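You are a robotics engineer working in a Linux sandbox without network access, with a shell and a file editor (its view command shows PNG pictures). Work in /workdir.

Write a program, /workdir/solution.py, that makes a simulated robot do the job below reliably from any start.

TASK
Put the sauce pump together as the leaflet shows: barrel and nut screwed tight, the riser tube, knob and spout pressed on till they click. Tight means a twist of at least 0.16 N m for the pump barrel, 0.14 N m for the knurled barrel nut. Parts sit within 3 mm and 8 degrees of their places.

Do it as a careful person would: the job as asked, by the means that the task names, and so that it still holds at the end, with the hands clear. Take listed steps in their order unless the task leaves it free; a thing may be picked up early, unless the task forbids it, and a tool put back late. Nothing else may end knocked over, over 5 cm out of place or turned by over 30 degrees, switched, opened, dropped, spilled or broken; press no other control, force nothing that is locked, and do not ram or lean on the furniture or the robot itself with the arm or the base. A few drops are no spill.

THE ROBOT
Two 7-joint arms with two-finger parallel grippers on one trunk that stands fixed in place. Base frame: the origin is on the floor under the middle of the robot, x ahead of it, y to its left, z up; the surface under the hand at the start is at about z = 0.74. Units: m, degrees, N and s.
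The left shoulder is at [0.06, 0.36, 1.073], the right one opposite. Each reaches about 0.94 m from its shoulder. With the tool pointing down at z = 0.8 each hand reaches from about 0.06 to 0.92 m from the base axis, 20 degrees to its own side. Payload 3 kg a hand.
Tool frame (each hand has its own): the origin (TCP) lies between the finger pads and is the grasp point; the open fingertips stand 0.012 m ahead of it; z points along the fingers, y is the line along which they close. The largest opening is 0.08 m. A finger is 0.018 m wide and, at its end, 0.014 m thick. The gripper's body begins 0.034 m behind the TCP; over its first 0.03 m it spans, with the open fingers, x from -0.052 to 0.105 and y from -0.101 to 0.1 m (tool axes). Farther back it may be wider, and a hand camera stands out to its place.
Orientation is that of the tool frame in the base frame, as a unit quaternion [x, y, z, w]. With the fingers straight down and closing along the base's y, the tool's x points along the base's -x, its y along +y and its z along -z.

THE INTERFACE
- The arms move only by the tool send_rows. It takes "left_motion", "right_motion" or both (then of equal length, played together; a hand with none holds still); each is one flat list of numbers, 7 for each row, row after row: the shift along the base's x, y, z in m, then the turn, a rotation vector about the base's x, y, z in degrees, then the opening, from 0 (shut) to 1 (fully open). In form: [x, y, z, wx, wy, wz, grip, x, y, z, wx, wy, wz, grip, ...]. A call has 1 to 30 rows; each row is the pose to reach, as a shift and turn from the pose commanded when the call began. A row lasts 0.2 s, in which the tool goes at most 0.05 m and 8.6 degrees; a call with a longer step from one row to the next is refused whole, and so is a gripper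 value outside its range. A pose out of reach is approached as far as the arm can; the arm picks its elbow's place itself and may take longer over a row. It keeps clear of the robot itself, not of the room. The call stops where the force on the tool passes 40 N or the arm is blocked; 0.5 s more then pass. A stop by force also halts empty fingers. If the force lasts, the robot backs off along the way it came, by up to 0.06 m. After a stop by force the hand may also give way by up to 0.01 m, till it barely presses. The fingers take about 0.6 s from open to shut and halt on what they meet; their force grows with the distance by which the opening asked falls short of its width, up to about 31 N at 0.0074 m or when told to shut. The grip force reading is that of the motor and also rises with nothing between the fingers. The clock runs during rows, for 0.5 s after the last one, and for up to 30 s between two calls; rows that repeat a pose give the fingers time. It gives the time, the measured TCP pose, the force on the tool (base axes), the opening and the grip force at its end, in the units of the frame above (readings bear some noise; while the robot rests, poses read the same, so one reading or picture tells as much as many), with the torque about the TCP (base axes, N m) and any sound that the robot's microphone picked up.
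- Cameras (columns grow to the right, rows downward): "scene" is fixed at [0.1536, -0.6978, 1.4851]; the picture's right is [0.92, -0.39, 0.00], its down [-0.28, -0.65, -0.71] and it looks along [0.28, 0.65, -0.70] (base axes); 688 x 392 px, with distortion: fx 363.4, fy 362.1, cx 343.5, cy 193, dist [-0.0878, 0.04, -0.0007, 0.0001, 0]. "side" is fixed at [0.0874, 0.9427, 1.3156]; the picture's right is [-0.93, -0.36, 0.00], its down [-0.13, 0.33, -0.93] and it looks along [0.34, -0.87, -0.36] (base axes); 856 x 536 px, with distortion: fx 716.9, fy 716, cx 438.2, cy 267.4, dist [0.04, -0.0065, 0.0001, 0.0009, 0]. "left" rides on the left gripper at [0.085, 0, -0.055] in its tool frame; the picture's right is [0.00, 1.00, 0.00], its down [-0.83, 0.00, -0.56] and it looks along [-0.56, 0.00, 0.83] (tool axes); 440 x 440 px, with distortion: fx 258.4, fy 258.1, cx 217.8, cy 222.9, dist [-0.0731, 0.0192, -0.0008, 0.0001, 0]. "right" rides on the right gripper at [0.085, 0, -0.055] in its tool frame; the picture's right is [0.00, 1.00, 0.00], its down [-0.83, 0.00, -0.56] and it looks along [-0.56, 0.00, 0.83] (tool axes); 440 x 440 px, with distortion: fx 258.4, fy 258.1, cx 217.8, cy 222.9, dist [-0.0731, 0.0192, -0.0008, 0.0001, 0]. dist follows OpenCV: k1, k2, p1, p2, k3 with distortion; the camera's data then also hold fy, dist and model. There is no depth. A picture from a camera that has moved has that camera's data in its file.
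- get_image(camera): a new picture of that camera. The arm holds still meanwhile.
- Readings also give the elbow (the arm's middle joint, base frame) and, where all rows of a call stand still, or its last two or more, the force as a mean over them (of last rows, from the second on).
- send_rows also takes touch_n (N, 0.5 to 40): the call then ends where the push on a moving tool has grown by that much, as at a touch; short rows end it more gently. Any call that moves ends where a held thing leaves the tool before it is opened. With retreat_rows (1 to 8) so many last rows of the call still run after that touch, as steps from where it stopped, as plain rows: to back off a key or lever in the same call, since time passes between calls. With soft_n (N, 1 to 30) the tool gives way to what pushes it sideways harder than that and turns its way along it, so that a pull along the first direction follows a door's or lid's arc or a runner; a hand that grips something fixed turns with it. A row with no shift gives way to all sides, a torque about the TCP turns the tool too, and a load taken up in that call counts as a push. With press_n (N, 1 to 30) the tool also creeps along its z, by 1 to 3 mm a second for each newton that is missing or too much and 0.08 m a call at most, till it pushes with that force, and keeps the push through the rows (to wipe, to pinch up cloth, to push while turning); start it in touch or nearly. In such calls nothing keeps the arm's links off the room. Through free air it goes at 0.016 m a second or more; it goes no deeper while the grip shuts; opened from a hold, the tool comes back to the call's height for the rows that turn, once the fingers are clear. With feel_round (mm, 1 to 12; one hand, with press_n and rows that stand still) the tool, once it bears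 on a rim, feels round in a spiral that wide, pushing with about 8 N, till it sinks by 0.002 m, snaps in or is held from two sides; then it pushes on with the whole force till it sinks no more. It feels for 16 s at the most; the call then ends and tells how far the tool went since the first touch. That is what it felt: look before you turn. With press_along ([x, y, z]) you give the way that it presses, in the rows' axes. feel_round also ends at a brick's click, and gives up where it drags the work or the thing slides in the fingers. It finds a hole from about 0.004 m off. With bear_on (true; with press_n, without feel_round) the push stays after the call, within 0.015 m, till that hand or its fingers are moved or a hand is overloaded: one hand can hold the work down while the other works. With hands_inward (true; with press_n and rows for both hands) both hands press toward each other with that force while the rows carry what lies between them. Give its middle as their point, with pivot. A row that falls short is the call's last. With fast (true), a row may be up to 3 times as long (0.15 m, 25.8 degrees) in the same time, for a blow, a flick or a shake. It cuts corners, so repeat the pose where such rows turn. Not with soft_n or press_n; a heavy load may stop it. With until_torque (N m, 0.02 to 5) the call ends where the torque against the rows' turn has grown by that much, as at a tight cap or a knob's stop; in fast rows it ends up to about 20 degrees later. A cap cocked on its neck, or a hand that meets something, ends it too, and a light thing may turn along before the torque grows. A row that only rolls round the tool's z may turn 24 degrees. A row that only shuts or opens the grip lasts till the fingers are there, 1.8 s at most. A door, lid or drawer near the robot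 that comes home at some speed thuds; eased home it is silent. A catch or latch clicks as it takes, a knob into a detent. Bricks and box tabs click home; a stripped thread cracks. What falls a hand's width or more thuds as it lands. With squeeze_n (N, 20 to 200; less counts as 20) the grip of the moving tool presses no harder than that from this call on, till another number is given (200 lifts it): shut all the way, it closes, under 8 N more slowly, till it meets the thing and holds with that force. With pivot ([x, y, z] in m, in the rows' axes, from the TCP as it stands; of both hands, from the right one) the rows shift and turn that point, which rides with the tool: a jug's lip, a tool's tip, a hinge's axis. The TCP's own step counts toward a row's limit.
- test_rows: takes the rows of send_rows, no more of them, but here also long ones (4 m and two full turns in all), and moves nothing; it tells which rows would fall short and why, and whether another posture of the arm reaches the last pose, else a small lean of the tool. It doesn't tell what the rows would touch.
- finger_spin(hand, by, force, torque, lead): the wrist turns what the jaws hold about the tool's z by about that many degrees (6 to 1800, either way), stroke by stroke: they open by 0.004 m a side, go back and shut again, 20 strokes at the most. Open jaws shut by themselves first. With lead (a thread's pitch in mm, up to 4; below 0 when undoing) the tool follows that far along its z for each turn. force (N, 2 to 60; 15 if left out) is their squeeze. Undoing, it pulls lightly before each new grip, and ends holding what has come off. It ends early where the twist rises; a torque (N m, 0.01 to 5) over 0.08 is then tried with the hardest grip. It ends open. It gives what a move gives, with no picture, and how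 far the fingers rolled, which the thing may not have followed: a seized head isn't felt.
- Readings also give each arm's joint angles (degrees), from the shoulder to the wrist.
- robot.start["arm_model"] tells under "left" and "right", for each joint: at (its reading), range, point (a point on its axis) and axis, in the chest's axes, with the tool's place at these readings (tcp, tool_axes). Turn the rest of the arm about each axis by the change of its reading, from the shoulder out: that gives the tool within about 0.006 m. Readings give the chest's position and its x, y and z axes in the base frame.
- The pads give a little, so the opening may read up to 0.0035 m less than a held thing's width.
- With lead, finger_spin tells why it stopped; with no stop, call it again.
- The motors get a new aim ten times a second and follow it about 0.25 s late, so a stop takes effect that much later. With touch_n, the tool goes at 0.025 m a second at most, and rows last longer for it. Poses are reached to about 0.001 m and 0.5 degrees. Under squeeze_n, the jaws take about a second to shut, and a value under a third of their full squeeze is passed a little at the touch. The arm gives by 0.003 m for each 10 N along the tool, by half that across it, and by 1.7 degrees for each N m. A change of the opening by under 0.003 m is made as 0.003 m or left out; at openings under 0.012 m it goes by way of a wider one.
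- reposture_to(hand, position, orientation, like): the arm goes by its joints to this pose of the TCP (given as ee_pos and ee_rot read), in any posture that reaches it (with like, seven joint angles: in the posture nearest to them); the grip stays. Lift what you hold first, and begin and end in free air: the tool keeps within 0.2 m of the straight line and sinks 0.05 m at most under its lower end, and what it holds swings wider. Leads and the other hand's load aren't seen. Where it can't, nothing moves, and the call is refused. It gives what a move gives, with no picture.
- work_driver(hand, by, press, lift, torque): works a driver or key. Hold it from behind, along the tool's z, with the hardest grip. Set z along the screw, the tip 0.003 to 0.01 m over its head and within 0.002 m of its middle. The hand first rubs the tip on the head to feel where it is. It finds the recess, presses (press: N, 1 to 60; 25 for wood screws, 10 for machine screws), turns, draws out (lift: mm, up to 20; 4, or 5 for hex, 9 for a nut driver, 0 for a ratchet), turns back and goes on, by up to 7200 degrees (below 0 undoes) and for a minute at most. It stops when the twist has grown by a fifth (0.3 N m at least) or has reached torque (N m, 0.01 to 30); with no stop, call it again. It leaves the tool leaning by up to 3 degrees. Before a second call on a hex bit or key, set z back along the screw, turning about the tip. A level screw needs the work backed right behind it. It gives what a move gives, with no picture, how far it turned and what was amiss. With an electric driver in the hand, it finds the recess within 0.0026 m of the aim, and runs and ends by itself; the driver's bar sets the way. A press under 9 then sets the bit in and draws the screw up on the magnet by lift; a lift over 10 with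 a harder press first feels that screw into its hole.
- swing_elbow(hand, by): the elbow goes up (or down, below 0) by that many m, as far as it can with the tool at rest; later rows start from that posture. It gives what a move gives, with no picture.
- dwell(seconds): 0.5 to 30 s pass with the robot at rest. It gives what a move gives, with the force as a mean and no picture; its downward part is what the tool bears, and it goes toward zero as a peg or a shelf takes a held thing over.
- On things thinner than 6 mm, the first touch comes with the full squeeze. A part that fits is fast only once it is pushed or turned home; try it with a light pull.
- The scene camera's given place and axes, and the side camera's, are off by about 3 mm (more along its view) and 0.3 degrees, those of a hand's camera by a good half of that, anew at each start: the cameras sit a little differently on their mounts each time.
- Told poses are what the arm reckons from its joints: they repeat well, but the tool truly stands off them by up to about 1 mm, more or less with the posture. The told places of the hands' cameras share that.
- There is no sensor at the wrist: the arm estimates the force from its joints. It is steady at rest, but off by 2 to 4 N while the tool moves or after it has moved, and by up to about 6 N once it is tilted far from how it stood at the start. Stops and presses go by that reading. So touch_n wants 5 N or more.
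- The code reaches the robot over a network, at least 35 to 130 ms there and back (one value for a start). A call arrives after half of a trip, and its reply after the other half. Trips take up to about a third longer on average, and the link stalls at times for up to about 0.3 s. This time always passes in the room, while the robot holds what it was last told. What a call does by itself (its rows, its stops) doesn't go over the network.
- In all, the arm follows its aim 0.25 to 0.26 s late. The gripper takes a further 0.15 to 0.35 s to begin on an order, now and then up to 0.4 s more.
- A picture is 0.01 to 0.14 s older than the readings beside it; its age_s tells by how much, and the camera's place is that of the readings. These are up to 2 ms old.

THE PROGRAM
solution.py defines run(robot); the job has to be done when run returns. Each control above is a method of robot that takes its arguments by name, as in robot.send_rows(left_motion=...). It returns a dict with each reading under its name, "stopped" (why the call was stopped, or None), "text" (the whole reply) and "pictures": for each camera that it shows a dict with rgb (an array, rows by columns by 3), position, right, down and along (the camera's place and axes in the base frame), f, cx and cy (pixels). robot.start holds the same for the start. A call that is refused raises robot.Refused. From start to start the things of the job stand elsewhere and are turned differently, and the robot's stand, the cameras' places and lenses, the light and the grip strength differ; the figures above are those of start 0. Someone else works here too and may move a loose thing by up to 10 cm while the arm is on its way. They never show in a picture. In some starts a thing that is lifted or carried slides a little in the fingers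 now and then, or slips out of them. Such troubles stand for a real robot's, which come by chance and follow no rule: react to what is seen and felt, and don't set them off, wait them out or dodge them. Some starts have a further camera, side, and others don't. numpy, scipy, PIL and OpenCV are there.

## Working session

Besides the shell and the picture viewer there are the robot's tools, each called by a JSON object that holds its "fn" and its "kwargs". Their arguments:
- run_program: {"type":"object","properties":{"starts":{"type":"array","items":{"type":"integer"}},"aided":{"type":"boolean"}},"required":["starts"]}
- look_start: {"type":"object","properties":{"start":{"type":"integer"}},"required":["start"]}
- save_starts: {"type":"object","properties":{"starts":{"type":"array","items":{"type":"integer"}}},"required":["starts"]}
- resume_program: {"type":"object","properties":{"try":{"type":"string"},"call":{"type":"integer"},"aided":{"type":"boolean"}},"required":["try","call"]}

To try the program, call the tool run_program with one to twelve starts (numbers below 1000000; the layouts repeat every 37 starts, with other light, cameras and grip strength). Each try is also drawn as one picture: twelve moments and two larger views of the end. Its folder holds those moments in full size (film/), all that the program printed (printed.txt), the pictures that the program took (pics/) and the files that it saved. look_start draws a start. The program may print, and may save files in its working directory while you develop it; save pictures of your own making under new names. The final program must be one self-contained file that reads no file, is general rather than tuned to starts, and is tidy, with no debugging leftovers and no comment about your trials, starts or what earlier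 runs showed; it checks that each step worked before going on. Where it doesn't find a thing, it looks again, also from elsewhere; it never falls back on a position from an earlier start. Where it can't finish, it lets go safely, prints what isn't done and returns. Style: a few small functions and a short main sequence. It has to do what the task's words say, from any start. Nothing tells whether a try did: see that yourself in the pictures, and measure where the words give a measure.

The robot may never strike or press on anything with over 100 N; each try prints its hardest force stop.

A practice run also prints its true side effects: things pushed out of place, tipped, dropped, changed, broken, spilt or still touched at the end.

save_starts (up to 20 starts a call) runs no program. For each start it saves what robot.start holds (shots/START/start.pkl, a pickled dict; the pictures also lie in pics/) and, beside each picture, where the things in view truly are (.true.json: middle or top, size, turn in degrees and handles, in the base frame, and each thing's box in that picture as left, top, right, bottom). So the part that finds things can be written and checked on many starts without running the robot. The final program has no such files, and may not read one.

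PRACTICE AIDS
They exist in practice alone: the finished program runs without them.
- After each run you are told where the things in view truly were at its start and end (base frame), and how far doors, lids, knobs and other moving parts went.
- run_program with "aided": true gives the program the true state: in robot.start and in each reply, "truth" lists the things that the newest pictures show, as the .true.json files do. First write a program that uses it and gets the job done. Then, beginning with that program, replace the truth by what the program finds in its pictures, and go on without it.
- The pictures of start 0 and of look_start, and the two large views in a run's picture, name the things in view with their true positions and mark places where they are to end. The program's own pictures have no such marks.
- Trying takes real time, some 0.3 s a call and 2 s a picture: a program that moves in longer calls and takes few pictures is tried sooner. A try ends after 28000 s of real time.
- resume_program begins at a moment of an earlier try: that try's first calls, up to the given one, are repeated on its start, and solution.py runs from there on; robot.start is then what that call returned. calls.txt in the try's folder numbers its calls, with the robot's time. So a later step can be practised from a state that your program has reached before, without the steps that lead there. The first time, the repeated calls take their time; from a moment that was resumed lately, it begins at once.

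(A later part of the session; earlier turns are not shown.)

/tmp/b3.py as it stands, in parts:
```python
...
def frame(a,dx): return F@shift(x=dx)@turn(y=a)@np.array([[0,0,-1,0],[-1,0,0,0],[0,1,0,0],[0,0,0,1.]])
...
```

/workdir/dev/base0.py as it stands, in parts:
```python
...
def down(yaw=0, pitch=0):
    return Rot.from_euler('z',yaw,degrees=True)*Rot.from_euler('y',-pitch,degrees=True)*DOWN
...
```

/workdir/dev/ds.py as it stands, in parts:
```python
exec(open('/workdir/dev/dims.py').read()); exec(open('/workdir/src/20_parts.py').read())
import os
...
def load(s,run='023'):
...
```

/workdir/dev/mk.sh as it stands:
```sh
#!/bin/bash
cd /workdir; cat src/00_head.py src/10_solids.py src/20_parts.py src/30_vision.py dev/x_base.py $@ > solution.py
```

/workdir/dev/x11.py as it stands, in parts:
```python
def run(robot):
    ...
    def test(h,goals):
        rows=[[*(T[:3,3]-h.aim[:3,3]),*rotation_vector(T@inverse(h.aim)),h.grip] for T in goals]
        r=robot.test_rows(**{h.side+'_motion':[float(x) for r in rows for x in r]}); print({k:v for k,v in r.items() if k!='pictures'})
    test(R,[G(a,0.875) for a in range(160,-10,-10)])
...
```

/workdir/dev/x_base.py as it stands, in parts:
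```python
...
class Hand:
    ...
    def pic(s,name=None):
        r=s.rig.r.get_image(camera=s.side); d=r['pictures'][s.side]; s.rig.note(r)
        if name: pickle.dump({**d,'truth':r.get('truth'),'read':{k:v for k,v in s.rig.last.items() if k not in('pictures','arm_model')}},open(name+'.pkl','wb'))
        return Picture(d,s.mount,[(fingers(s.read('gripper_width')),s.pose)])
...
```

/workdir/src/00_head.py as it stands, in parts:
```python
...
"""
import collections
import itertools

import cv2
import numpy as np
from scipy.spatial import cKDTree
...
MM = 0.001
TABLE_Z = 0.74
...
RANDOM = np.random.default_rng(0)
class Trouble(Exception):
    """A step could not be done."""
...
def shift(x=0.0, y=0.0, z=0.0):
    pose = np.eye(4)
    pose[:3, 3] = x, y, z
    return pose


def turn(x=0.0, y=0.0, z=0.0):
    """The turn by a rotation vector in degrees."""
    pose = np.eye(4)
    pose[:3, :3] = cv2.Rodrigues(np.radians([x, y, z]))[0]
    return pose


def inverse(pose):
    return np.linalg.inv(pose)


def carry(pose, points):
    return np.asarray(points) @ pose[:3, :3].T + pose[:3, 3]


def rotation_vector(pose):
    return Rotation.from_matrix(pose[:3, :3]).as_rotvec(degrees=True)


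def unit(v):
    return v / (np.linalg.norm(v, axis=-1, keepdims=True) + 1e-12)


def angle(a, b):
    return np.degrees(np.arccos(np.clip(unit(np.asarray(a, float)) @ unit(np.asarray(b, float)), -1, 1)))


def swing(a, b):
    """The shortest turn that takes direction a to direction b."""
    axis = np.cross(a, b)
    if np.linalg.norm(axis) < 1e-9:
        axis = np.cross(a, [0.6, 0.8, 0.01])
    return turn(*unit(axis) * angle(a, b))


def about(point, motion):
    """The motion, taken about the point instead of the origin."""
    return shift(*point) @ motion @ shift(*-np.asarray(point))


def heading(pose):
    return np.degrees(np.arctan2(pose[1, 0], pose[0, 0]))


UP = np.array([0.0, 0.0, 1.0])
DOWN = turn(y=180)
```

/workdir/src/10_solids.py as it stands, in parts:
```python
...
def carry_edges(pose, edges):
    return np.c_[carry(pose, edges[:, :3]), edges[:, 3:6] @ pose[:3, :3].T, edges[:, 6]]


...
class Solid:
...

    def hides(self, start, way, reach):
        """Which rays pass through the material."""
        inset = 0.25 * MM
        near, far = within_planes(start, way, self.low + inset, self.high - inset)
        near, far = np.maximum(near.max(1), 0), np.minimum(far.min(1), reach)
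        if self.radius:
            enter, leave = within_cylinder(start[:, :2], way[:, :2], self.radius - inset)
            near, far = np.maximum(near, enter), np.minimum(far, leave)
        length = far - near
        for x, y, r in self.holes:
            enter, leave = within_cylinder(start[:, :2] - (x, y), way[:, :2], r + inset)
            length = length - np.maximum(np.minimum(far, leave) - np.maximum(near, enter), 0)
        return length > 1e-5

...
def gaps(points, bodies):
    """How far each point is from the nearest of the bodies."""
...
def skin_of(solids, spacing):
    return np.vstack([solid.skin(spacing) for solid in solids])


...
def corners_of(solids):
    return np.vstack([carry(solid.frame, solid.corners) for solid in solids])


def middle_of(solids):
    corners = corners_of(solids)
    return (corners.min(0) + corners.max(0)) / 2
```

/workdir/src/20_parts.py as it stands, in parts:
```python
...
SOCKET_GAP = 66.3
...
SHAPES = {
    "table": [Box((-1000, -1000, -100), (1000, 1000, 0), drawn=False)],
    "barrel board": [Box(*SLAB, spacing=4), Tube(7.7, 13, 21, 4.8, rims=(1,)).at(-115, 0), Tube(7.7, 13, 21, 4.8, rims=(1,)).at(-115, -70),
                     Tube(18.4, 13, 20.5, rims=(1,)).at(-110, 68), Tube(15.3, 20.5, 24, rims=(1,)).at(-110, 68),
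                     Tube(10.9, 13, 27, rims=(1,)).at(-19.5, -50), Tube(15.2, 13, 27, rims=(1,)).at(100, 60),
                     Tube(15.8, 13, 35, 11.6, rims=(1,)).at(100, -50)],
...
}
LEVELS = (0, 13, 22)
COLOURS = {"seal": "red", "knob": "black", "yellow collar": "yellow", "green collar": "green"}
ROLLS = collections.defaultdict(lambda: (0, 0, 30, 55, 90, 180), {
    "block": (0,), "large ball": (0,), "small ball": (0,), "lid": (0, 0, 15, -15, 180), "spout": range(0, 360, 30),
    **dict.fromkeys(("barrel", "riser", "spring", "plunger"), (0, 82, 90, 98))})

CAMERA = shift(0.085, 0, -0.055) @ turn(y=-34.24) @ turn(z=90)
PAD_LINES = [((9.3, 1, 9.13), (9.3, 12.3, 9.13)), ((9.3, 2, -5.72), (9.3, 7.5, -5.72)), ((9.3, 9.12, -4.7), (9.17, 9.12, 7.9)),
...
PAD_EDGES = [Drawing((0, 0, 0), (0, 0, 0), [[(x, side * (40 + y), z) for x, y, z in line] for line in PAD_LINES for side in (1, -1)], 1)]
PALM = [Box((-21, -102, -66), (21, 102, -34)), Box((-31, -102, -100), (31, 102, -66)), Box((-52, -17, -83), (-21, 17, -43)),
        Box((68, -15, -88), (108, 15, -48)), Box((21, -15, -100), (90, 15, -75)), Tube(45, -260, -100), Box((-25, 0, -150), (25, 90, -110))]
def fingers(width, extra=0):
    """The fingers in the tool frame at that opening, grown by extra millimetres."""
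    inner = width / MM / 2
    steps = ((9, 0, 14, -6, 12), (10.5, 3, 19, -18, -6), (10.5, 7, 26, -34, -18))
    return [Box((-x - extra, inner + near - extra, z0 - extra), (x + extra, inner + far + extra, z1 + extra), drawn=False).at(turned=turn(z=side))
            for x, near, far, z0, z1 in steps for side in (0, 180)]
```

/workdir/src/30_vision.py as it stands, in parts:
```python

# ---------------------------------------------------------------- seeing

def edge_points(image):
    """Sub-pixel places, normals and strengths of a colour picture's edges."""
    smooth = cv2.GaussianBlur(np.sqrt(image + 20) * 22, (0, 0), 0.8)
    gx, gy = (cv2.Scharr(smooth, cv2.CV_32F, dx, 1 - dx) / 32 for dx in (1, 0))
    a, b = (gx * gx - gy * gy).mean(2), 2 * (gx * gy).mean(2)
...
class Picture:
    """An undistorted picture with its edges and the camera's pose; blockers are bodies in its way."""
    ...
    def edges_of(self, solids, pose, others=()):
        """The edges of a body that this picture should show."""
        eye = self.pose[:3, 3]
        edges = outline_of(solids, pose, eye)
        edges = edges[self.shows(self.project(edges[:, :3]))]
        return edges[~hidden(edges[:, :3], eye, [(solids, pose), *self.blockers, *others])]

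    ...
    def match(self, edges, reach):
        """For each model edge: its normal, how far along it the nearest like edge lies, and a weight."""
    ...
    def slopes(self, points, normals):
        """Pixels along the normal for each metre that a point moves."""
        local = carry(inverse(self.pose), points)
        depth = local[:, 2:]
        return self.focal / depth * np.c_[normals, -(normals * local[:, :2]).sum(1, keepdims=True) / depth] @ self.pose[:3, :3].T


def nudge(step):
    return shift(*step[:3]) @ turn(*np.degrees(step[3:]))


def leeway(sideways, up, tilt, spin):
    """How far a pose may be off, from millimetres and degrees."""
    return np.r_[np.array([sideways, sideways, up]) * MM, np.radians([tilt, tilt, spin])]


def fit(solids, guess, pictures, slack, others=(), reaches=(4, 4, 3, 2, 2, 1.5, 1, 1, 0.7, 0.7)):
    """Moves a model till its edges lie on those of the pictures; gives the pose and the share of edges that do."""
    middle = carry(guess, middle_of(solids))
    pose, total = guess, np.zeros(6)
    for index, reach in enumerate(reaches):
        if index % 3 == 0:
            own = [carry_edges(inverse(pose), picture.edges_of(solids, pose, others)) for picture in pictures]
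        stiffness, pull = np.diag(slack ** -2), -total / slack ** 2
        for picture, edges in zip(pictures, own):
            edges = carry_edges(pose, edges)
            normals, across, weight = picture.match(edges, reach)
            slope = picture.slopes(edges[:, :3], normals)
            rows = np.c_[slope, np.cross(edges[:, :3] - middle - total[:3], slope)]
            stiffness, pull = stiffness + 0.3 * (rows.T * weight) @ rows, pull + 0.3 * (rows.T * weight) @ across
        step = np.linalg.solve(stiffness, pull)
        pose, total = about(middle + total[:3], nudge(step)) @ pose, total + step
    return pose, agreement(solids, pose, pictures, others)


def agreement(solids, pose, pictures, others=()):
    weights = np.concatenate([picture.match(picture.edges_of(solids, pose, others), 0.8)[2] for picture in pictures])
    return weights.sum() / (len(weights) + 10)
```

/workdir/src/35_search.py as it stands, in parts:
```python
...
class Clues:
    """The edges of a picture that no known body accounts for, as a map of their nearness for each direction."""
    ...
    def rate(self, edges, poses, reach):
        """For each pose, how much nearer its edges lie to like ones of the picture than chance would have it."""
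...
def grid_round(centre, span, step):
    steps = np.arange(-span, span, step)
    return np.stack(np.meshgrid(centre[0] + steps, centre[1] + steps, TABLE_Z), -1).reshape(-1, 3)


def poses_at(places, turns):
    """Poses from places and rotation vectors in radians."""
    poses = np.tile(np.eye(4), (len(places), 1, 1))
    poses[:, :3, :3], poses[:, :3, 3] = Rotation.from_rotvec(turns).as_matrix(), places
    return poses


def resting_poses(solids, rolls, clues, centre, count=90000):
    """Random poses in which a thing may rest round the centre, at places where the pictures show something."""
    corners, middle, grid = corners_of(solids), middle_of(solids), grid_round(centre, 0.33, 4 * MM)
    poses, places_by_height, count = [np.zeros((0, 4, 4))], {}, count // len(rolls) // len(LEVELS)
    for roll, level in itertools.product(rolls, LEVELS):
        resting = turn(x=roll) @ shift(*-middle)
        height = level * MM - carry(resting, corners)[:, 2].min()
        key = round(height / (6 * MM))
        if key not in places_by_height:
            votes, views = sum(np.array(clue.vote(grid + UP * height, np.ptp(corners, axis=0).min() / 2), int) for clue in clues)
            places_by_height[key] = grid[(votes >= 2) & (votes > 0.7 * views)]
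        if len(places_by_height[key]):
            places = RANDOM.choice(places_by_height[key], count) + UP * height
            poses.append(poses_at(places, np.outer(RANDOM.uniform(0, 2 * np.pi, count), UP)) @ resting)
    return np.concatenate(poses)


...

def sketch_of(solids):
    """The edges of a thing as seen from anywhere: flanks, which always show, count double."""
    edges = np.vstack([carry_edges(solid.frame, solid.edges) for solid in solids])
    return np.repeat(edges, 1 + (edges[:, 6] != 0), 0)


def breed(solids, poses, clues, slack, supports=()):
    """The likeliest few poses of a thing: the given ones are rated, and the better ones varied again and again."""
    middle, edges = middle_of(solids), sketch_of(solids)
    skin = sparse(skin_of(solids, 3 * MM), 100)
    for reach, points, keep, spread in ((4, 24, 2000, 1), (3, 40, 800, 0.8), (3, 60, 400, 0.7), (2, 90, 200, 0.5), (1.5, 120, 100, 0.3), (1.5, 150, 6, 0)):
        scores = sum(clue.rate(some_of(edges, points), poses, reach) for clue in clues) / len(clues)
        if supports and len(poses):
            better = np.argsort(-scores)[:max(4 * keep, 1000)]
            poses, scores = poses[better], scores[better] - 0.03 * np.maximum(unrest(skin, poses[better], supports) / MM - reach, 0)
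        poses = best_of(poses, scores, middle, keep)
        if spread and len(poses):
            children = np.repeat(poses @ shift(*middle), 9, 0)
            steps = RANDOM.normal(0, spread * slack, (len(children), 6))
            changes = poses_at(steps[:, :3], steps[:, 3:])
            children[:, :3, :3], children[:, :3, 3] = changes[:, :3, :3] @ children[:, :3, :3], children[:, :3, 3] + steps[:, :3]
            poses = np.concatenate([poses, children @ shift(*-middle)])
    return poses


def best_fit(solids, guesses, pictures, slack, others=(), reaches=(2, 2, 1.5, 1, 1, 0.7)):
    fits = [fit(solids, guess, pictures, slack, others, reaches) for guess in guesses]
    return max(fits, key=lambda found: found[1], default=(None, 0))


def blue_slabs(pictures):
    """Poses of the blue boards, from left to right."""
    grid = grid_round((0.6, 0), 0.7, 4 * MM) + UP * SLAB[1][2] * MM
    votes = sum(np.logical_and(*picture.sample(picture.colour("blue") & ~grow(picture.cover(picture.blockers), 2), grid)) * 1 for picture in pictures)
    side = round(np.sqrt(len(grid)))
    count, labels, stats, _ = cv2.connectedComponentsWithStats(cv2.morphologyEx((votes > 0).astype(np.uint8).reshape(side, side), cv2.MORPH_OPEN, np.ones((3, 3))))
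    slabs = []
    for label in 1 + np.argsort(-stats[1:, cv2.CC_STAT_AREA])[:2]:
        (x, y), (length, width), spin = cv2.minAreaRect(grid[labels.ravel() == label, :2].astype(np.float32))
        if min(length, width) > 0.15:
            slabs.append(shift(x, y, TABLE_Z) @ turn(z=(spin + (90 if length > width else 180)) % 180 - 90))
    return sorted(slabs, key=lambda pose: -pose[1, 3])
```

```bash
cd /workdir; for r in 007 008 009 010 011; do echo == $r; grep -i "seal\|STOP" runs/${r}_start0/printed.txt | cut -c1-250 | head -14; done; tail -12 runs/019_start0/printed.txt | cut -c1-400
```

```text
== 007
seal [0.44585239 0.13414424 0.76099045] 0.361627158670708
grip seal [0.4461 0.134  0.7741] F [1.4, -0.8, 2.1] M [0.19, 0.17, 0.17] w 0.0368 0.8 []
   T barrel seal [0.441, 0.134, 0.764] -101.0 12 [0.756, 0.773]
STOP [ 0.4656 -0.1391  0.8001] F [2.0, 1.0, 1.4] M [-0.05, 0.31, 0.04] w 0.0364 0.0 ['stops so far: 1, the hardest at 40 N', 'stopped in row 1 (left hand): the force on the tool passed its limit at 40 N (the readings are from after the stop); the com
   T barrel seal [0.441, 0.134, 0.764] -101.0 14 [0.755, 0.773]
 [ 0.4656 -0.139   0.8001] F [1.6, 1.2, 0.8] M [-0.07, 0.31, 0.05] w 0.0364 0.0 ['stops so far: 1, the hardest at 40 N']
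drop [ 0.466  -0.1399  0.8001] F [0.1, 0.1, 3.4] M [0.05, 0.26, 0.11] w 0.0484 0.1 ['stops so far: 1, the hardest at 40 N']
   T barrel seal [0.441, 0.134, 0.764] -101.0 14 [0.755, 0.773]
grip barrel [0.6549 0.1267 0.8403] F [1.1, 0.0, 0.4] M [-0.03, 0.09, 0.14] w 0.0398 31.2 ['stops so far: 1, the hardest at 40 N']
lift [0.6544 0.1269 0.8901] F [0.4, 0.8, -2.6] M [-0.08, 0.1, 0.14] w 0.0398 31.0 ['stops so far: 1, the hardest at 40 N']
above [ 0.4658 -0.1385  0.88  ] F [1.0, 1.5, -1.4] M [-0.17, 0.31, 0.16] w 0.0398 31.3 ['stops so far: 1, the hardest at 40 N']
touch [ 0.4664 -0.1402  0.8692] F [0.7, -1.3, -2.6] M [-0.18, 0.1, 0.07] w 0.0398 30.9 ['stops so far: 1, the hardest at 40 N', "stopped in row 1 (left hand): the force on the tool changed by as much as was asked; the commanded pose now lies on the r
   T barrel seal [0.441, 0.134, 0.764] -101.0 14 [0.755, 0.773]
spin [ 0.4662 -0.1396  0.8667] F [1.1, 0.8, 1.0] M [-0.08, 0.18, 0.03] w 0.0608 0.0 ['stops so far: 1, the hardest at 40 N', 'fingers rolled: 360.0', 'strokes: 3']
== 008
== 009
   T barrel seal [0.445, 0.134, 0.764] -90.0 0 [0.761, 0.767]
   T barrel seal [0.445, 0.134, 0.764] -90.0 0 [0.761, 0.767]
   T barrel seal [0.445, 0.133, 0.765] -90.0 2 [0.761, 0.769]
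   T barrel seal [0.445, 0.133, 0.765] -90.0 3 [0.761, 0.769]
   T barrel seal [0.445, 0.133, 0.766] -91.0 3 [0.762, 0.77]
STOP [0.4454 0.1344 0.7799] F [2.8, 0.0, 0.0] M [0.07, 0.24, 0.04] w 0.0316 0.9 ['stopped in row 1 (left hand): the held thing left the tool; the commanded pose is now the measured one']
up [0.4454 0.1344 0.7799] F [2.8, 0.0, 0.0] M [0.07, 0.24, 0.04] w 0.0316 0.9 ['stopped in row 1 (left hand): the held thing left the tool; the commanded pose is now the measured one']
   T barrel seal [0.445, 0.134, 0.767] -90.0 1 [0.764, 0.77]
   T barrel seal [0.445, 0.134, 0.766] -90.0 5 [0.761, 0.77]
   T barrel seal [0.445, 0.134, 0.765] -90.0 5 [0.76, 0.769]
== 010
   T barrel seal [0.445, 0.133, 0.764] -90.0 0 [0.761, 0.767]
   T barrel seal [0.445, 0.133, 0.764] -89.0 0 [0.761, 0.767]
   T barrel seal [0.445, 0.133, 0.764] -89.0 0 [0.761, 0.767]
STOP [0.4447 0.1334 0.7791] F [2.8, -0.1, 0.9] M [0.08, 0.26, 0.1] w 0.0392 0.1 ['stops so far: 1, the hardest at 40 N', 'stopped in row 2 (left hand): the force on the tool passed its limit at 40 N (the readings are from after the stop); the command
   T barrel seal [0.446, 0.135, 0.764] -90.0 19 [0.753, 0.775]
w0.038 [0.4453 0.1327 0.7739] F [2.1, 0.0, 0.7] M [-0.03, 0.28, 0.06] w 0.0378 0.7 ['stops so far: 1, the hardest at 40 N']
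   T barrel seal [0.446, 0.136, 0.764] -92.0 24 [0.752, 0.775]
up [0.4448 0.1332 0.7816] F [1.8, -0.8, -0.4] M [0.08, 0.36, 0.12] w 0.0376 0.0 ['stops so far: 1, the hardest at 40 N']
   T barrel seal [0.446, 0.136, 0.764] -92.0 24 [0.752, 0.775]
up [0.4446 0.1334 0.8315] F [1.7, 0.4, -0.4] M [0.04, 0.15, -0.06] w 0.0376 0.1 ['stops so far: 1, the hardest at 40 N']
   T barrel seal [0.446, 0.136, 0.764] -92.0 24 [0.752, 0.775]
   T barrel seal [0.446, 0.136, 0.764] -92.0 24 [0.752, 0.775]
w0.037 [0.4444 0.1333 0.7734] F [-1.2, -1.4, -0.2] M [0.18, -0.05, 0.0] w 0.0368 0.6 ['stops so far: 1, the hardest at 40 N']
   T barrel seal [0.446, 0.137, 0.764] -92.0 24 [0.752, 0.775]
== 011
   T barrel seal [0.445, 0.133, 0.765] -91.0 2 [0.761, 0.768]
   T barrel seal [0.445, 0.132, 0.764] -89.0 0 [0.761, 0.767]
   T barrel seal [0.445, 0.132, 0.764] -89.0 0 [0.761, 0.767]
   T barrel seal [0.445, 0.133, 0.766] -91.0 5 [0.761, 0.772]
   T barrel seal [0.446, 0.133, 0.774] -91.0 5 [0.769, 0.78]
   T barrel seal [0.445, 0.133, 0.804] -91.0 5 [0.799, 0.81]
   T barrel seal [0.445, 0.133, 0.764] -91.0 0 [0.761, 0.767]
   T barrel seal [0.445, 0.133, 0.765] -91.0 0 [0.762, 0.768]
   T barrel seal [0.445, 0.133, 0.773] -91.0 0 [0.77, 0.776]
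   T barrel seal [0.444, 0.134, 0.802] -91.0 0 [0.799, 0.806]
   T barrel seal [0.445, 0.133, 0.764] -91.0 0 [0.761, 0.767]
   T knurled barrel nut [0.466, -0.14, 0.867] 1.0 0 [0.858, 0.876]
back [ 0.4619 -0.1395  0.8771] F [-0.6, -1.9, -1.3] M [0.14, -0.25, 0.2] w 0.0582 0.0 []
[107.3, 18.0, -73.9, 148.4, -87.9, 18.9, -38.6]
grip [ 0.462  -0.139   0.8772] F [-0.7, -2.0, -1.5] M [0.21, -0.25, 0.15] w 0.0494 30.7 []
turned [ 0.467  -0.1367  0.8766] F [-1.6, -4.2, 2.1] M [0.02, -0.37, -0.25] w 0.0494 30.8 []
[82.7, 34.6, -48.0, 117.1, -0.4, 75.1, -37.8]
   T valve block [0.465, -0.164, 0.764] -91.0 0 [0.74, 0.788]
   T pump lid [0.465, -0.169, 0.857] -91.0 0 [0.85, 0.864]
   T plunger [0.466, -0.14, 0.879] -151.0 0 [0.825, 0.933]
   T knurled barrel nut [0.466, -0.14, 0.867] -89.0 0 [0.858, 0.876]
back [ 0.4612 -0.1389  0.8773] F [-1.9, -0.3, -1.2] M [0.03, -0.2, 0.2] w 0.0584 0.0 []
[109.6, 20.4, -76.3, 148.5, -86.6, 16.4, -38.7]
```

```bash
cd /workdir; grep -rho "stopped in row[^]]*" runs/*/printed.txt | sed 's/row [0-9]*/row N/' | sort | uniq -c | sort -rn | cut -c1-520 | head; grep -h "feel" runs/*/printed.txt | cut -c1-500 | head -3; tail -22 runs/020_start0/printed.txt | cut -c1-200; python3 -c "
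import json;d=json.load(open('runs/023_start38/pics/007_left.json'));print(d)" | cut -c1-700; head -5 runs/023_start38/calls.txt | cut -c1-200
```

```text
      6 stopped in row N (left hand): the force on the tool changed by as much as was asked; the commanded pose now lies on the row's line, as far along as the tool got"
      4 stopped in row N (right hand): the force on the tool changed by as much as was asked; the commanded pose now lies on the row's line, as far along as the tool got"
      4 stopped in row N (left hand): the held thing left the tool; the commanded pose is now the measured one'
      2 stopped in row N (right hand): the force on the tool passed its limit at 42 N (the readings are from after the stop); the commanded pose is now the measured one'
      2 stopped in row N (left hand): the force on the tool passed its limit at 40 N (the readings are from after the stop); the commanded pose is now the measured one'
      1 stopped in row N (right hand): the torque grew by the amount asked; the commanded pose is now the measured one None
      1 stopped in row N (right hand): the torque grew by the amount asked; the commanded pose is now the measured one
      1 stopped in row N (right hand): the force on the tool passed its limit at 40 N (the readings are from after the stop); the commanded pose is now the measured one'
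left_joint angles: [5.4, -25.5, 3.2, 147.9, 1.8, 57.8, 7.4]
left_elbow: [-0.0019, 0.3612, 1.3939]
right_ee_pos: [0.4627, -0.1376, 0.8728]
right_ee_rot: [0.911, -0.178, 0.366, 0.072]
right_contact_force: [-3.7, -0.2, 2.1]
right_wrist_torque: [0.25, -0.05, 0.12]
right_gripper_width: 0.0494
right_gripper_force: 30.9
right_joint angles: [108.5, 22.1, -74.4, 148.2, -80.6, 16.7, -41.4]
right_elbow: [0.0911, -0.2031, 1.357]
right joints allow a turn about the tool's z of: [280.0, -170.0]
chest position: [0.0, 0.0003, 1.073]
chest axes: [[1.0, 0.0001, -0.0001], [-0.0001, 1.0, -0.0002], [0.0001, 0.0002, 1.0]]
stopped in row 2 (right hand): the torque grew by the amount asked; the commanded pose is now the measured one
[0.2, -0.08, 0.38] [-3.0, 1.0, 1.7] -23 -91.0 [0.854, 0.872] -96.0 [0.463, -0.162, 0.764] None None
[0.08, -0.39, 0.33] [-3.7, 1.2, 0.4] -25 -93.0 [0.854, 0.872] -96.0 [0.463, -0.162, 0.764] None None
[0.22, -0.28, 0.45] [-3.6, 1.3, 0.9] -27 -94.0 [0.854, 0.872] -96.0 [0.463, -0.162, 0.764] None None
[0.16, -0.26, 0.86] [-1.8, 0.0, 0.0] -29 -95.0 [0.854, 0.872] -96.0 [0.463, -0.162, 0.764] None None
[-0.12, -0.3, 0.75] [-1.0, 2.6, -0.5] -31 -95.0 [0.854, 0.872] -96.0 [0.463, -0.163, 0.764] None None
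[0.07, -0.36, 0.75] [0.0, 1.1, 0.2] -33 -95.0 [0.854, 0.872] -96.0 [0.463, -0.163, 0.764] None None
[0.12, -0.19, 0.75] [-0.4, 0.7, -0.3] -35 -95.0 [0.854, 0.872] -96.0 [0.463, -0.163, 0.764] None None
[0.13, -0.24, 0.77] [-1.5, -0.8, -0.5] -37 -95.0 [0.854, 0.872] -96.0 [0.463, -0.163, 0.764] None None
{'position': [0.3349, 0.2007, 1.1742], 'right': [0.0009, 1.0, 0.0006], 'down': [0.8263, -0.001, 0.5632], 'along': [0.5632, -0.0, -0.8264], 'f': 258.4, 'cx': 217.8, 'cy': 222.9, 'fy': 258.1, 'dist': [-0.0731, 0.0192, -0.0008, 0.0001, 0], 'model': 'radial', 'age_s': 0.023}
1 0.8 s send_rows
2 2.6 s send_rows
3 3.4 s send_rows
4 4.9 s send_rows
5 5.7 s send_rows
```

```bash
cd /workdir; python3 - <<'E'
p='src/00_head.py'; s=open(p).read()
s=s.replace("import collections\nimport itertools\n","import collections\nimport copy\nimport functools\nimport itertools\n")
s=s.replace('''def angle(a, b):''','''def apart(a, b):
    """The distance between two poses."""
    return np.linalg.norm(a[:3, 3] - b[:3, 3])


def angle(a, b):''')
s=s.replace('''def swing(a, b):
    """The shortest turn that takes direction a to direction b."""
    axis = np.cross(a, b)
    if np.linalg.norm(axis) < 1e-9:
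        axis = np.cross(a, [0.6, 0.8, 0.01])
    return turn(*unit(axis) * angle(a, b))''','''def swing(a, b):
    """The shortest turn that takes direction a to direction b."""
    axis = np.cross(a, b)
    if np.linalg.norm(axis) < 1e-9:
        axis = np.cross(a, [0.6, 0.8, 0.01])
    return turn(*unit(axis) * angle(a, b))''')
s=s.replace('''UP = np.array([0.0, 0.0, 1.0])
DOWN = turn(y=180)
''','''def wrapped(degrees):
    return (degrees + 180) % 360 - 180


UP = np.array([0.0, 0.0, 1.0])
DOWN = turn(y=180)
''').rstrip('\n')+'\n'
s=s.replace("return np.degrees(np.arccos(np.clip(unit(np.asarray(a, float)) @ unit(np.asarray(b, float)), -1, 1)))","return np.degrees(np.arctan2(np.linalg.norm(np.cross(a, b)), np.dot(a, b)))")
open(p,'w').write(s)

p='src/10_solids.py'; s=open(p).read()
s=s.replace('''    def hides(self, start, way, reach):
        """Which rays''','''    def moved(self, pose):
        twin = copy.copy(self)
        twin.frame = pose @ self.frame
        return twin

    def hides(self, start, way, reach):
        """Which rays''')
s=s.replace('''    return (corners.min(0) + corners.max(0)) / 2''','''    return (corners.min(0) + corners.max(0)) / 2


def top_of(solids, pose):
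    return carry(pose, corners_of(solids))[:, 2].max()''')
s='\n\n'+s.lstrip('\n')
open(p,'w').write(s)

p='src/30_vision.py'; s=open(p).read()
i=s.index('def fit('); j=s.index('def agreement(')
s=s[:i]+'''def fit(solids, guess, pictures, slack, others=(), reaches=FINE, pivot=None):
    """Moves a model till its edges lie on those of the pictures; gives the pose and the share of edges that do.
    The slack is that of the model's middle, or else of the pivot, along the pivot's axes."""
    pivot = shift(*carry(guess, middle_of(solids))) if pivot is None else pivot
    axes = np.kron(np.eye(2), pivot[:3, :3])
    prior, pose, total = axes @ np.diag(slack ** -2) @ axes.T, guess, np.zeros(6)
    for index, reach in enumerate(reaches):
        if index % 3 == 0:
            own = [carry_edges(inverse(pose), picture.edges_of(solids, pose, others)) for picture in pictures]
        stiffness, pull, middle = prior, -prior @ total, pivot[:3, 3] + total[:3]
        for picture, edges in zip(pictures, own):
            edges = carry_edges(pose, edges)
            normals, across, weight = picture.match(edges, reach)
            slope = picture.slopes(edges[:, :3], normals)
            rows = np.c_[slope, np.cross(edges[:, :3] - middle, slope)]
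            stiffness, pull = stiffness + 0.3 * (rows.T * weight) @ rows, pull + 0.3 * (rows.T * weight) @ across
        step = np.linalg.solve(stiffness, pull)
        pose, total = about(middle, nudge(step)) @ pose, total + step
    return pose, agreement(solids, pose, pictures, others)


def best_fit(solids, guesses, *arguments, **options):
    return max((fit(solids, guess, *arguments, **options) for guess in guesses), key=lambda found: found[1], default=(None, 0))


'''+s[j:]
s=s.replace('''# ---------------------------------------------------------------- seeing
''','''# ---------------------------------------------------------------- seeing

FINE = (2, 2, 1.5, 1, 1, 0.7)
COARSE = (8, 6, 4, 3, 2, 1.5, 1, 1, 0.7)

''')
open(p,'w').write(s)

p='src/35_search.py'; s=open(p).read()
i=s.index('def best_fit('); j=s.index('def blue_slabs(')
s=s[:i]+s[j:]
s=s.replace("def resting_poses(solids, rolls, clues, centre, count=90000):","def resting_poses(solids, rolls, clues, centre, span, count):").replace("grid_round(centre, 0.33, 4 * MM)","grid_round(centre, span, min(4 * MM, span / 20))")
s=s.replace('''        if spread and len(poses):
            children = np.repeat(poses @ shift(*middle), 9, 0)
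            steps = RANDOM.normal(0, spread * slack, (len(children), 6))
            changes = poses_at(steps[:, :3], steps[:, 3:])
            children[:, :3, :3], children[:, :3, 3] = changes[:, :3, :3] @ children[:, :3, :3], children[:, :3, 3] + steps[:, :3]
            poses = np.concatenate([poses, children @ shift(*-middle)])
''','''        if spread and len(poses):
            poses = np.concatenate([poses, varied(poses, middle, spread * slack, 9)])
''')
s=s.replace('''def sketch_of(''','''def varied(poses, middle, slack, count):
    """So many random variations of each pose."""
    poses = np.repeat(poses @ shift(*middle), count, 0)
    steps = RANDOM.normal(0, slack, (len(poses), 6))
    poses[:, :3, :3] = Rotation.from_rotvec(steps[:, 3:]).as_matrix() @ poses[:, :3, :3]
    poses[:, :3, 3] += steps[:, :3]
    return poses @ shift(*-middle)


def sketch_of(''')
open(p,'w').write(s)

p='src/20_parts.py'; s=open(p).read()
s=s.replace('"lid": (0, 0, 15, -15, 180)','"lid": (0, 0, 10, -10)')
s=s.replace('''LEVELS = (0, 13, 22)
''','''BOARDS = {"barrel board": ("block", "seal", "barrel", "plunger", "spring", "riser", "large ball", "small ball"),
          "lid board": ("yellow collar", "green collar", "lid", "knob", "nut", "spout")}
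FIXTURES = ("table", "leaflet", *BOARDS)
BALLS = ("large ball", "small ball")
ALIKE_AT_BOTH_ENDS = ("seal", "spring", "yellow collar", "green collar")
LEVELS = (0, 13, 22)
''')
s=s.replace('''CAMERA = ''','''# In the leaflet's order: where each part ends in the block's frame, what it goes onto, and how low the tool may follow it.
Place = collections.namedtuple("Place", "y z mate lowest", defaults=(0,))
PLACES = {
    "large ball": Place(0, 6, "block", 62),
    "small ball": Place(-SOCKET_GAP, 12, "block", 62),
    "seal": Place(0, 30, "block", 49),
    "barrel": Place(0, 36, "block"),
    "riser": Place(-SOCKET_GAP, 30, "block"),
    "lid": Place(0, 110, "riser"),
    "spring": Place(0, 30, "barrel", 142),
    "plunger": Place(0, 85, "barrel"),
    "nut": Place(0, 114, "plunger", 163),
    "yellow collar": Place(0, 132, "plunger", 163),
    "green collar": Place(0, 144, "plunger", 171),
    "knob": Place(0, 183, "plunger"),
    "spout": Place(-SOCKET_GAP, 155, "riser"),
}
SCREWED, PRESSED, KEYED = ("barrel", "nut"), ("riser", "knob", "spout"), ("lid", "spout")
THREAD_LENGTH, THREAD_PITCH = 6 * MM, 2 * MM

OPEN = 0.08
CAMERA = ''')
open(p,'w').write(s)
E
cat > src/40_scene.py <<'E'


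# ---------------------------------------------------------------- the scene

class Scene:
    """What is known to be where. Mounted parts are kept in the block's frame and count as a part of it."""

    def __init__(self):
        self.poses, self.mounted = {"table": shift(z=TABLE_Z)}, {}

    def solids(self, name):
        extra = self.mounted if name == "block" else {}
        return SHAPES[name] + [solid.moved(pose) for part, pose in extra.items() for solid in SHAPES[part]]

    def bodies(self, but=None):
        return [(self.solids(name), pose) for name, pose in self.poses.items() if name != but]

    def fixtures(self):
        return [(SHAPES[name], pose) for name, pose in self.poses.items() if name in FIXTURES]

    def parts(self, but=None):
        return [(self.solids(name), pose) for name, pose in self.poses.items() if name != but and name not in FIXTURES]

    def screens(self, but=None):
        """What may hide a part: the other parts and the boards' pegs."""
        return self.parts(but) + [(solids[1:], pose) for solids, pose in self.fixtures()]

    def place(self, name):
        return self.poses["block"] @ shift(0, PLACES[name].y * MM, PLACES[name].z * MM)

    def level(self):
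        """A height that is clear of all parts."""
        return max([TABLE_Z + 0.15] + [top_of(*body) for body in self.parts()]) + 0.025

    def find(self, name, pictures, centre, span):
        """The likeliest pose of a part within the span round the centre, and a score for it."""
        solids, slack = self.solids(name), slack_of(name)
        masks = self.parts(name) + [(SHAPES["print"], pose) for key, pose in self.poses.items() if key == "leaflet"]
        clues = [Clues(picture, masks, self.fixtures(), COLOURS.get(name)) for picture in pictures]
        seeds = resting_poses(solids, ROLLS[name], clues, centre, span, 90000 if span > 0.1 else 20000)
        if name in self.poses:
            seeds = np.concatenate([seeds, varied(self.poses[name][None], middle_of(solids), 1.5 * slack, 3000)])
        found = []
        for guess in breed(solids, seeds, clues, slack, self.fixtures()):
            pose, share = self.refine(name, guess, pictures)
            found.append((pose, share + np.mean([clue.rate(sketch_of(solids), pose[None], 1.5)[0] for clue in clues])))
        return max(found, key=lambda entry: entry[1], default=(None, 0))

    def refine(self, name, guess, pictures):
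        """Fits a part; one that stands nearly upright is taken to stand quite so."""
        solids, slack, screens = self.solids(name), slack_of(name) * (1, 1, 0.3, 0.5, 0.5, 1), self.screens(name)
        pose, share = fit(solids, guess, pictures, slack, screens)
        if name in ALIKE_AT_BOTH_ENDS and pose[2, 2] < 0:
            pose = pose @ about(middle_of(solids), DOWN)
        if 0.1 < angle(pose[:3, 2], UP) < 7:
            upright = about(carry(pose, middle_of(solids)), swing(pose[:3, 2], UP)) @ pose
            upright, upright_share = fit(solids, upright, pictures, slack * (1, 1, 1, 0.002, 0.002, 1), screens)
            if upright_share > 0.9 * share:
                return upright, upright_share
        return pose, share


def slack_of(name):
    """Steps in place and turn that move a thing's edges about equally far."""
    degrees = np.degrees(6 * MM / np.linalg.norm(np.ptp(corners_of(SHAPES[name]), axis=0)))
    on_table = name in ("block", "leaflet")
    return leeway(3, 0.3 if on_table else 3, 0.01 if on_table or name in BALLS else degrees, degrees)


def find_leaflet(pictures, boards):
    """The leaflet stands behind the boards."""
    middle = np.mean([pose[:3, 3] for _, pose in boards], 0)
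    places = middle + (0.25, 0, 0) + RANDOM.uniform(-0.25, 0.25, (100000, 3)) * (1, 1, 0)
    seeds = poses_at(places, np.outer(RANDOM.uniform(-0.5, 0.5, len(places)), UP))
    guesses = breed(SHAPES["leaflet"], seeds, [Clues(picture, boards, []) for picture in pictures], slack_of("leaflet"))
    return best_fit(SHAPES["leaflet"], guesses, pictures, slack_of("leaflet"))
E
cat > src/50_hands.py <<'E'


# ---------------------------------------------------------------- the hands

PALM_SKIN = skin_of(PALM, 7 * MM)


def tool_at(x, y, z, lean_x=0.0, lean_y=0.0, yaw=0.0):
    return shift(x, y, z) @ turn(lean_x, lean_y) @ turn(z=yaw) @ DOWN


@functools.lru_cache(None)
def finger_skin(millimetres):
    return skin_of(fingers(millimetres * MM), 3 * MM)


@functools.lru_cache(None)
def part_skin(name):
    return skin_of(SHAPES[name], 6 * MM)


def crowding(pose, opening, bodies):
    """A cost for the gripper's nearness to the bodies; endless if it might touch them."""
    tips = gaps(carry(pose, finger_skin(round(opening / MM))), bodies)
    if tips.min() < 1 * MM:
        return np.inf
    palm = gaps(carry(pose, PALM_SKIN), bodies).min()
    return np.exp(-tips / (4 * MM)).sum() / 10 + 6 * np.exp(-palm / (5 * MM)) if palm > 2.5 * MM else np.inf


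class Link:
    """The robot, with its latest readings and the number of clicks heard."""

    def __init__(self, robot):
        self.robot, self.readings, self.clicks = robot, dict(robot.start), 0

    def call(self, control, **arguments):
        try:
            reply = getattr(self.robot, control)(**arguments)
        except self.robot.Refused as refusal:
            raise Trouble(f"the robot refused {control}: {refusal}") from refusal
        self.readings.update(reply)
        self.clicks += any(sound in str(reply.get("heard")) for sound in ("snap", "click"))
        return reply


class Hand:
    """One arm with its gripper and camera. While it holds a part, hold is that part's pose in the tool frame."""
    ROLL_LIMIT = 156

    def __init__(self, link, scene, side):
        self.link, self.scene, self.side = link, scene, side
        self.sign = 1 if side == "left" else -1
        self.shoulder = np.array([0.06, 0.36 * self.sign, 1.073])
        self.aim, self.opening, self.lens, self.home_joints = self.pose, OPEN, CAMERA[:3, 3], None
        self.part = self.grasp = self.hold = None

    def read(self, key):
        return self.link.readings[f"{self.side}_{key}"]

    @property
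    def pose(self):
        return poses_at([self.read("ee_pos")], [Rotation.from_quat(self.read("ee_rot")).as_rotvec()])[0]

    def skin(self):
        """Points on the gripper and what it holds, in the tool frame."""
        held = [carry(self.hold, part_skin(self.part))] if self.part else []
        return np.vstack([PALM_SKIN, finger_skin(round(max(self.opening, self.read("gripper_width")) / MM)), *held])

    def easy_yaw(self, point):
        """The tool's yaw at that point with the wrist in the middle of its range."""
        way = point - self.shoulder
        return np.degrees(np.arctan2(way[1], way[0])) - 45 * self.sign

    def attitude(self, pose):
        """The arguments of tool_at for a pose, with the yaw that the wrist can take, and how far it rolls for that."""
        lean, easy = swing(-UP, pose[:3, 2]), self.easy_yaw(carry(pose, -0.1 * UP))
        roll = wrapped(heading(lean.T @ pose @ DOWN) - easy)
        return np.r_[pose[:3, 3], rotation_vector(lean)[:2], easy + roll], roll

    def strain(self, pose):
        """A cost for how awkward a pose is for the arm."""
        roll = abs(self.attitude(pose)[1])
        return (roll / 130) ** 4 + angle(pose[:3, 2], -UP) / 30 if roll < self.ROLL_LIMIT else np.inf

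    def between(self, start, goal, step=0.045, degrees=7.5):
        start, goal = self.attitude(start)[0], self.attitude(goal)[0]
        way = goal - start
        count = int(max(np.linalg.norm(way[:3]) / step, (np.linalg.norm(way[3:5]) + abs(way[5])) / degrees)) + 1
        return [tool_at(*start + way * (index + 1) / count) for index in range(count)]

    def corners(self, start, goal):
        """The way from one pose to another: up, across over all things, and down."""
        skin, across = self.skin()[::3], [start, *self.between(start, goal, 0.08, 20)]
        height = self.scene.level() - min((skin @ pose[2, :3]).min() for pose in across)
        while True:
            corners = [shift(z=max(0, height - pose[2, 3])) @ pose for pose in (start, goal)]
            if all(gaps(carry(pose, skin), self.scene.fixtures()).min() > 15 * MM for pose in self.between(*corners, 0.04, 15)):
                return [*corners, goal]
            height += 0.02

    def motion(self, poses):
        back = inverse(self.aim)
        rows = [(*(pose - self.aim)[:3, 3], *rotation_vector(pose @ back), self.opening / OPEN) for pose in poses]
        return {f"{self.side}_motion": [float(value) for row in rows for value in row]}

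    def reaches(self, goal, *further):
        """Whether the arm can travel to the goal and go straight on through the further poses."""
        corners = [self.aim, *self.corners(self.aim, goal), *further]
        poses = [pose for start, end in zip(corners, corners[1:]) for pose in self.between(start, end, 0.5, 60)]
        return "every row is in reach" in self.link.call("test_rows", **self.motion(poses))["text"]

    def follow(self, poses, **options):
        """Goes through the poses; tells why it stopped early, if it did."""
        stopped = None
        while poses and not stopped:
            now, poses = poses[:22], poses[22:]
            stopped = self.link.call("send_rows", **self.motion(now), **options)["stopped"]
            self.aim = self.pose if stopped or "press_n" in options else now[-1]
        if self.part and not self.grips():
            part, self.scene.poses[self.part] = self.part, shift(z=TABLE_Z + 0.02 - self.aim[2, 3]) @ self.aim
            self.part = None
            raise Trouble(f"the {part} left the {self.side} hand")
        return stopped

    def move(self, *corners):
        """Goes through free air in straight lines and comes to rest."""
        legs = zip((self.aim, *corners), corners)
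        stopped = self.follow([pose for start, end in legs if not np.allclose(start, end) for pose in (*self.between(start, end), end)] + [corners[-1]])
        if stopped or apart(self.pose, corners[-1]) > 6 * MM:
            self.aim = self.pose
            raise Trouble(f"the {self.side} hand did not get through: {stopped}")

    def travel(self, goal):
        self.move(*self.corners(self.aim, goal))

    def settle(self, goal):
        """Goes to a pose close by and makes up for what the arm falls short of it."""
        for _ in range(2):
            self.aim = self.pose
            if apart(self.aim, goal) > 0.3 * MM or np.linalg.norm(rotation_vector(goal @ inverse(self.aim))) > 0.3:
                self.move(goal)

    def creep(self, goal):
        """Goes slowly in a straight line to the goal or a touch; gives the way that is left."""
        way = unit(goal[:3, 3] - self.aim[:3, 3])
        while True:
            before = self.pose
            stopped = self.follow([*self.between(self.aim, goal, 2.5 * MM, 4), goal], touch_n=6)
            left = (goal - self.pose)[:3, 3] @ way
            if stopped:
                self.aim = shift(*-left * way) @ goal
            if not stopped or apart(before, self.pose) < 1 * MM or left < 0.5 * MM:
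                return left

    def jaws(self, opening):
        self.opening = opening
        self.follow([self.aim])

    def grips(self):
        return abs(self.read("gripper_width") - self.opening) > 1.5 * MM

    def release(self, opening):
        self.part = None
        self.jaws(opening)

    def park(self):
        """Takes the empty hand out of the way, in the posture that it first had there."""
        home = tool_at(0.36, 0.42 * self.sign, 1.1, yaw=-45 * self.sign)
        if apart(self.aim, home) < 0.01:
            return
        self.travel(home)
        self.home_joints = self.home_joints or self.read("joint angles")
        if abs(np.subtract(self.read("joint angles"), self.home_joints)).max() > 20:
            self.link.call("reposture_to", hand=self.side, position=self.read("ee_pos"), orientation=self.read("ee_rot"), like=self.home_joints)
            self.aim = self.pose

    def look(self):
        data = self.link.call("get_image", camera=self.side)["pictures"][self.side]
        axes = Rotation.from_matrix(np.c_[data["right"], data["down"], data["along"]])
        camera = poses_at([carry(self.pose, self.lens)], [axes.as_rotvec()])[0]
        return Picture(data, camera, [(fingers(self.read("gripper_width"), 1.5), self.pose)])

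    def look_at(self, point, roll, height, aside=0.0):
        """A picture with the fingers pointing down from about that height over the point, moved aside toward the camera."""
        self.opening = self.opening if self.part else OPEN
        inward = unit((self.shoulder - point) * (1, 1, 0))
        for place in point + height * UP + np.outer((0, 0.05, 0.1, 0.2), inward):
            pose = tool_at(*place, yaw=self.easy_yaw(place) + roll) @ shift(x=aside)
            while gaps(carry(pose, self.skin()), self.scene.bodies()).min() < 20 * MM:
                pose = shift(z=0.01) @ pose
            if self.reaches(pose):
                self.travel(pose)
                return self.look()
        raise Trouble(f"the {self.side} hand can't look at {point.round(2)}")

    def calibrate(self, pictures):
        """Finds where the lens really sits from where the pictures show the open fingers, and corrects the pictures."""
        last, tool = pictures[-1], self.pose
        data = {"rgb": np.mean([picture.image for picture in pictures], 0), "f": last.focal, "cx": last.centre[0], "cy": last.centre[1]}
        blend = Picture(data, inverse(tool) @ last.pose)
        guesses = [shift(*np.array(offset) * MM) for offset in itertools.product(range(-6, 7), range(-5, 6), range(-4, 5, 2))]
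        guesses.sort(key=lambda guess: -blend.match(carry_edges(guess, PAD_EDGES[0].edges), 1.5)[2].sum())
        offset = best_fit(PAD_EDGES, guesses[:4], [blend], leeway(2, 2, 0.01, 0.01))[0][:3, 3]
        self.lens = self.lens - offset
        for picture in pictures:
            picture.pose = picture.pose @ shift(*-offset @ CAMERA[:3, :3])
E
```

```text
(no output)
```

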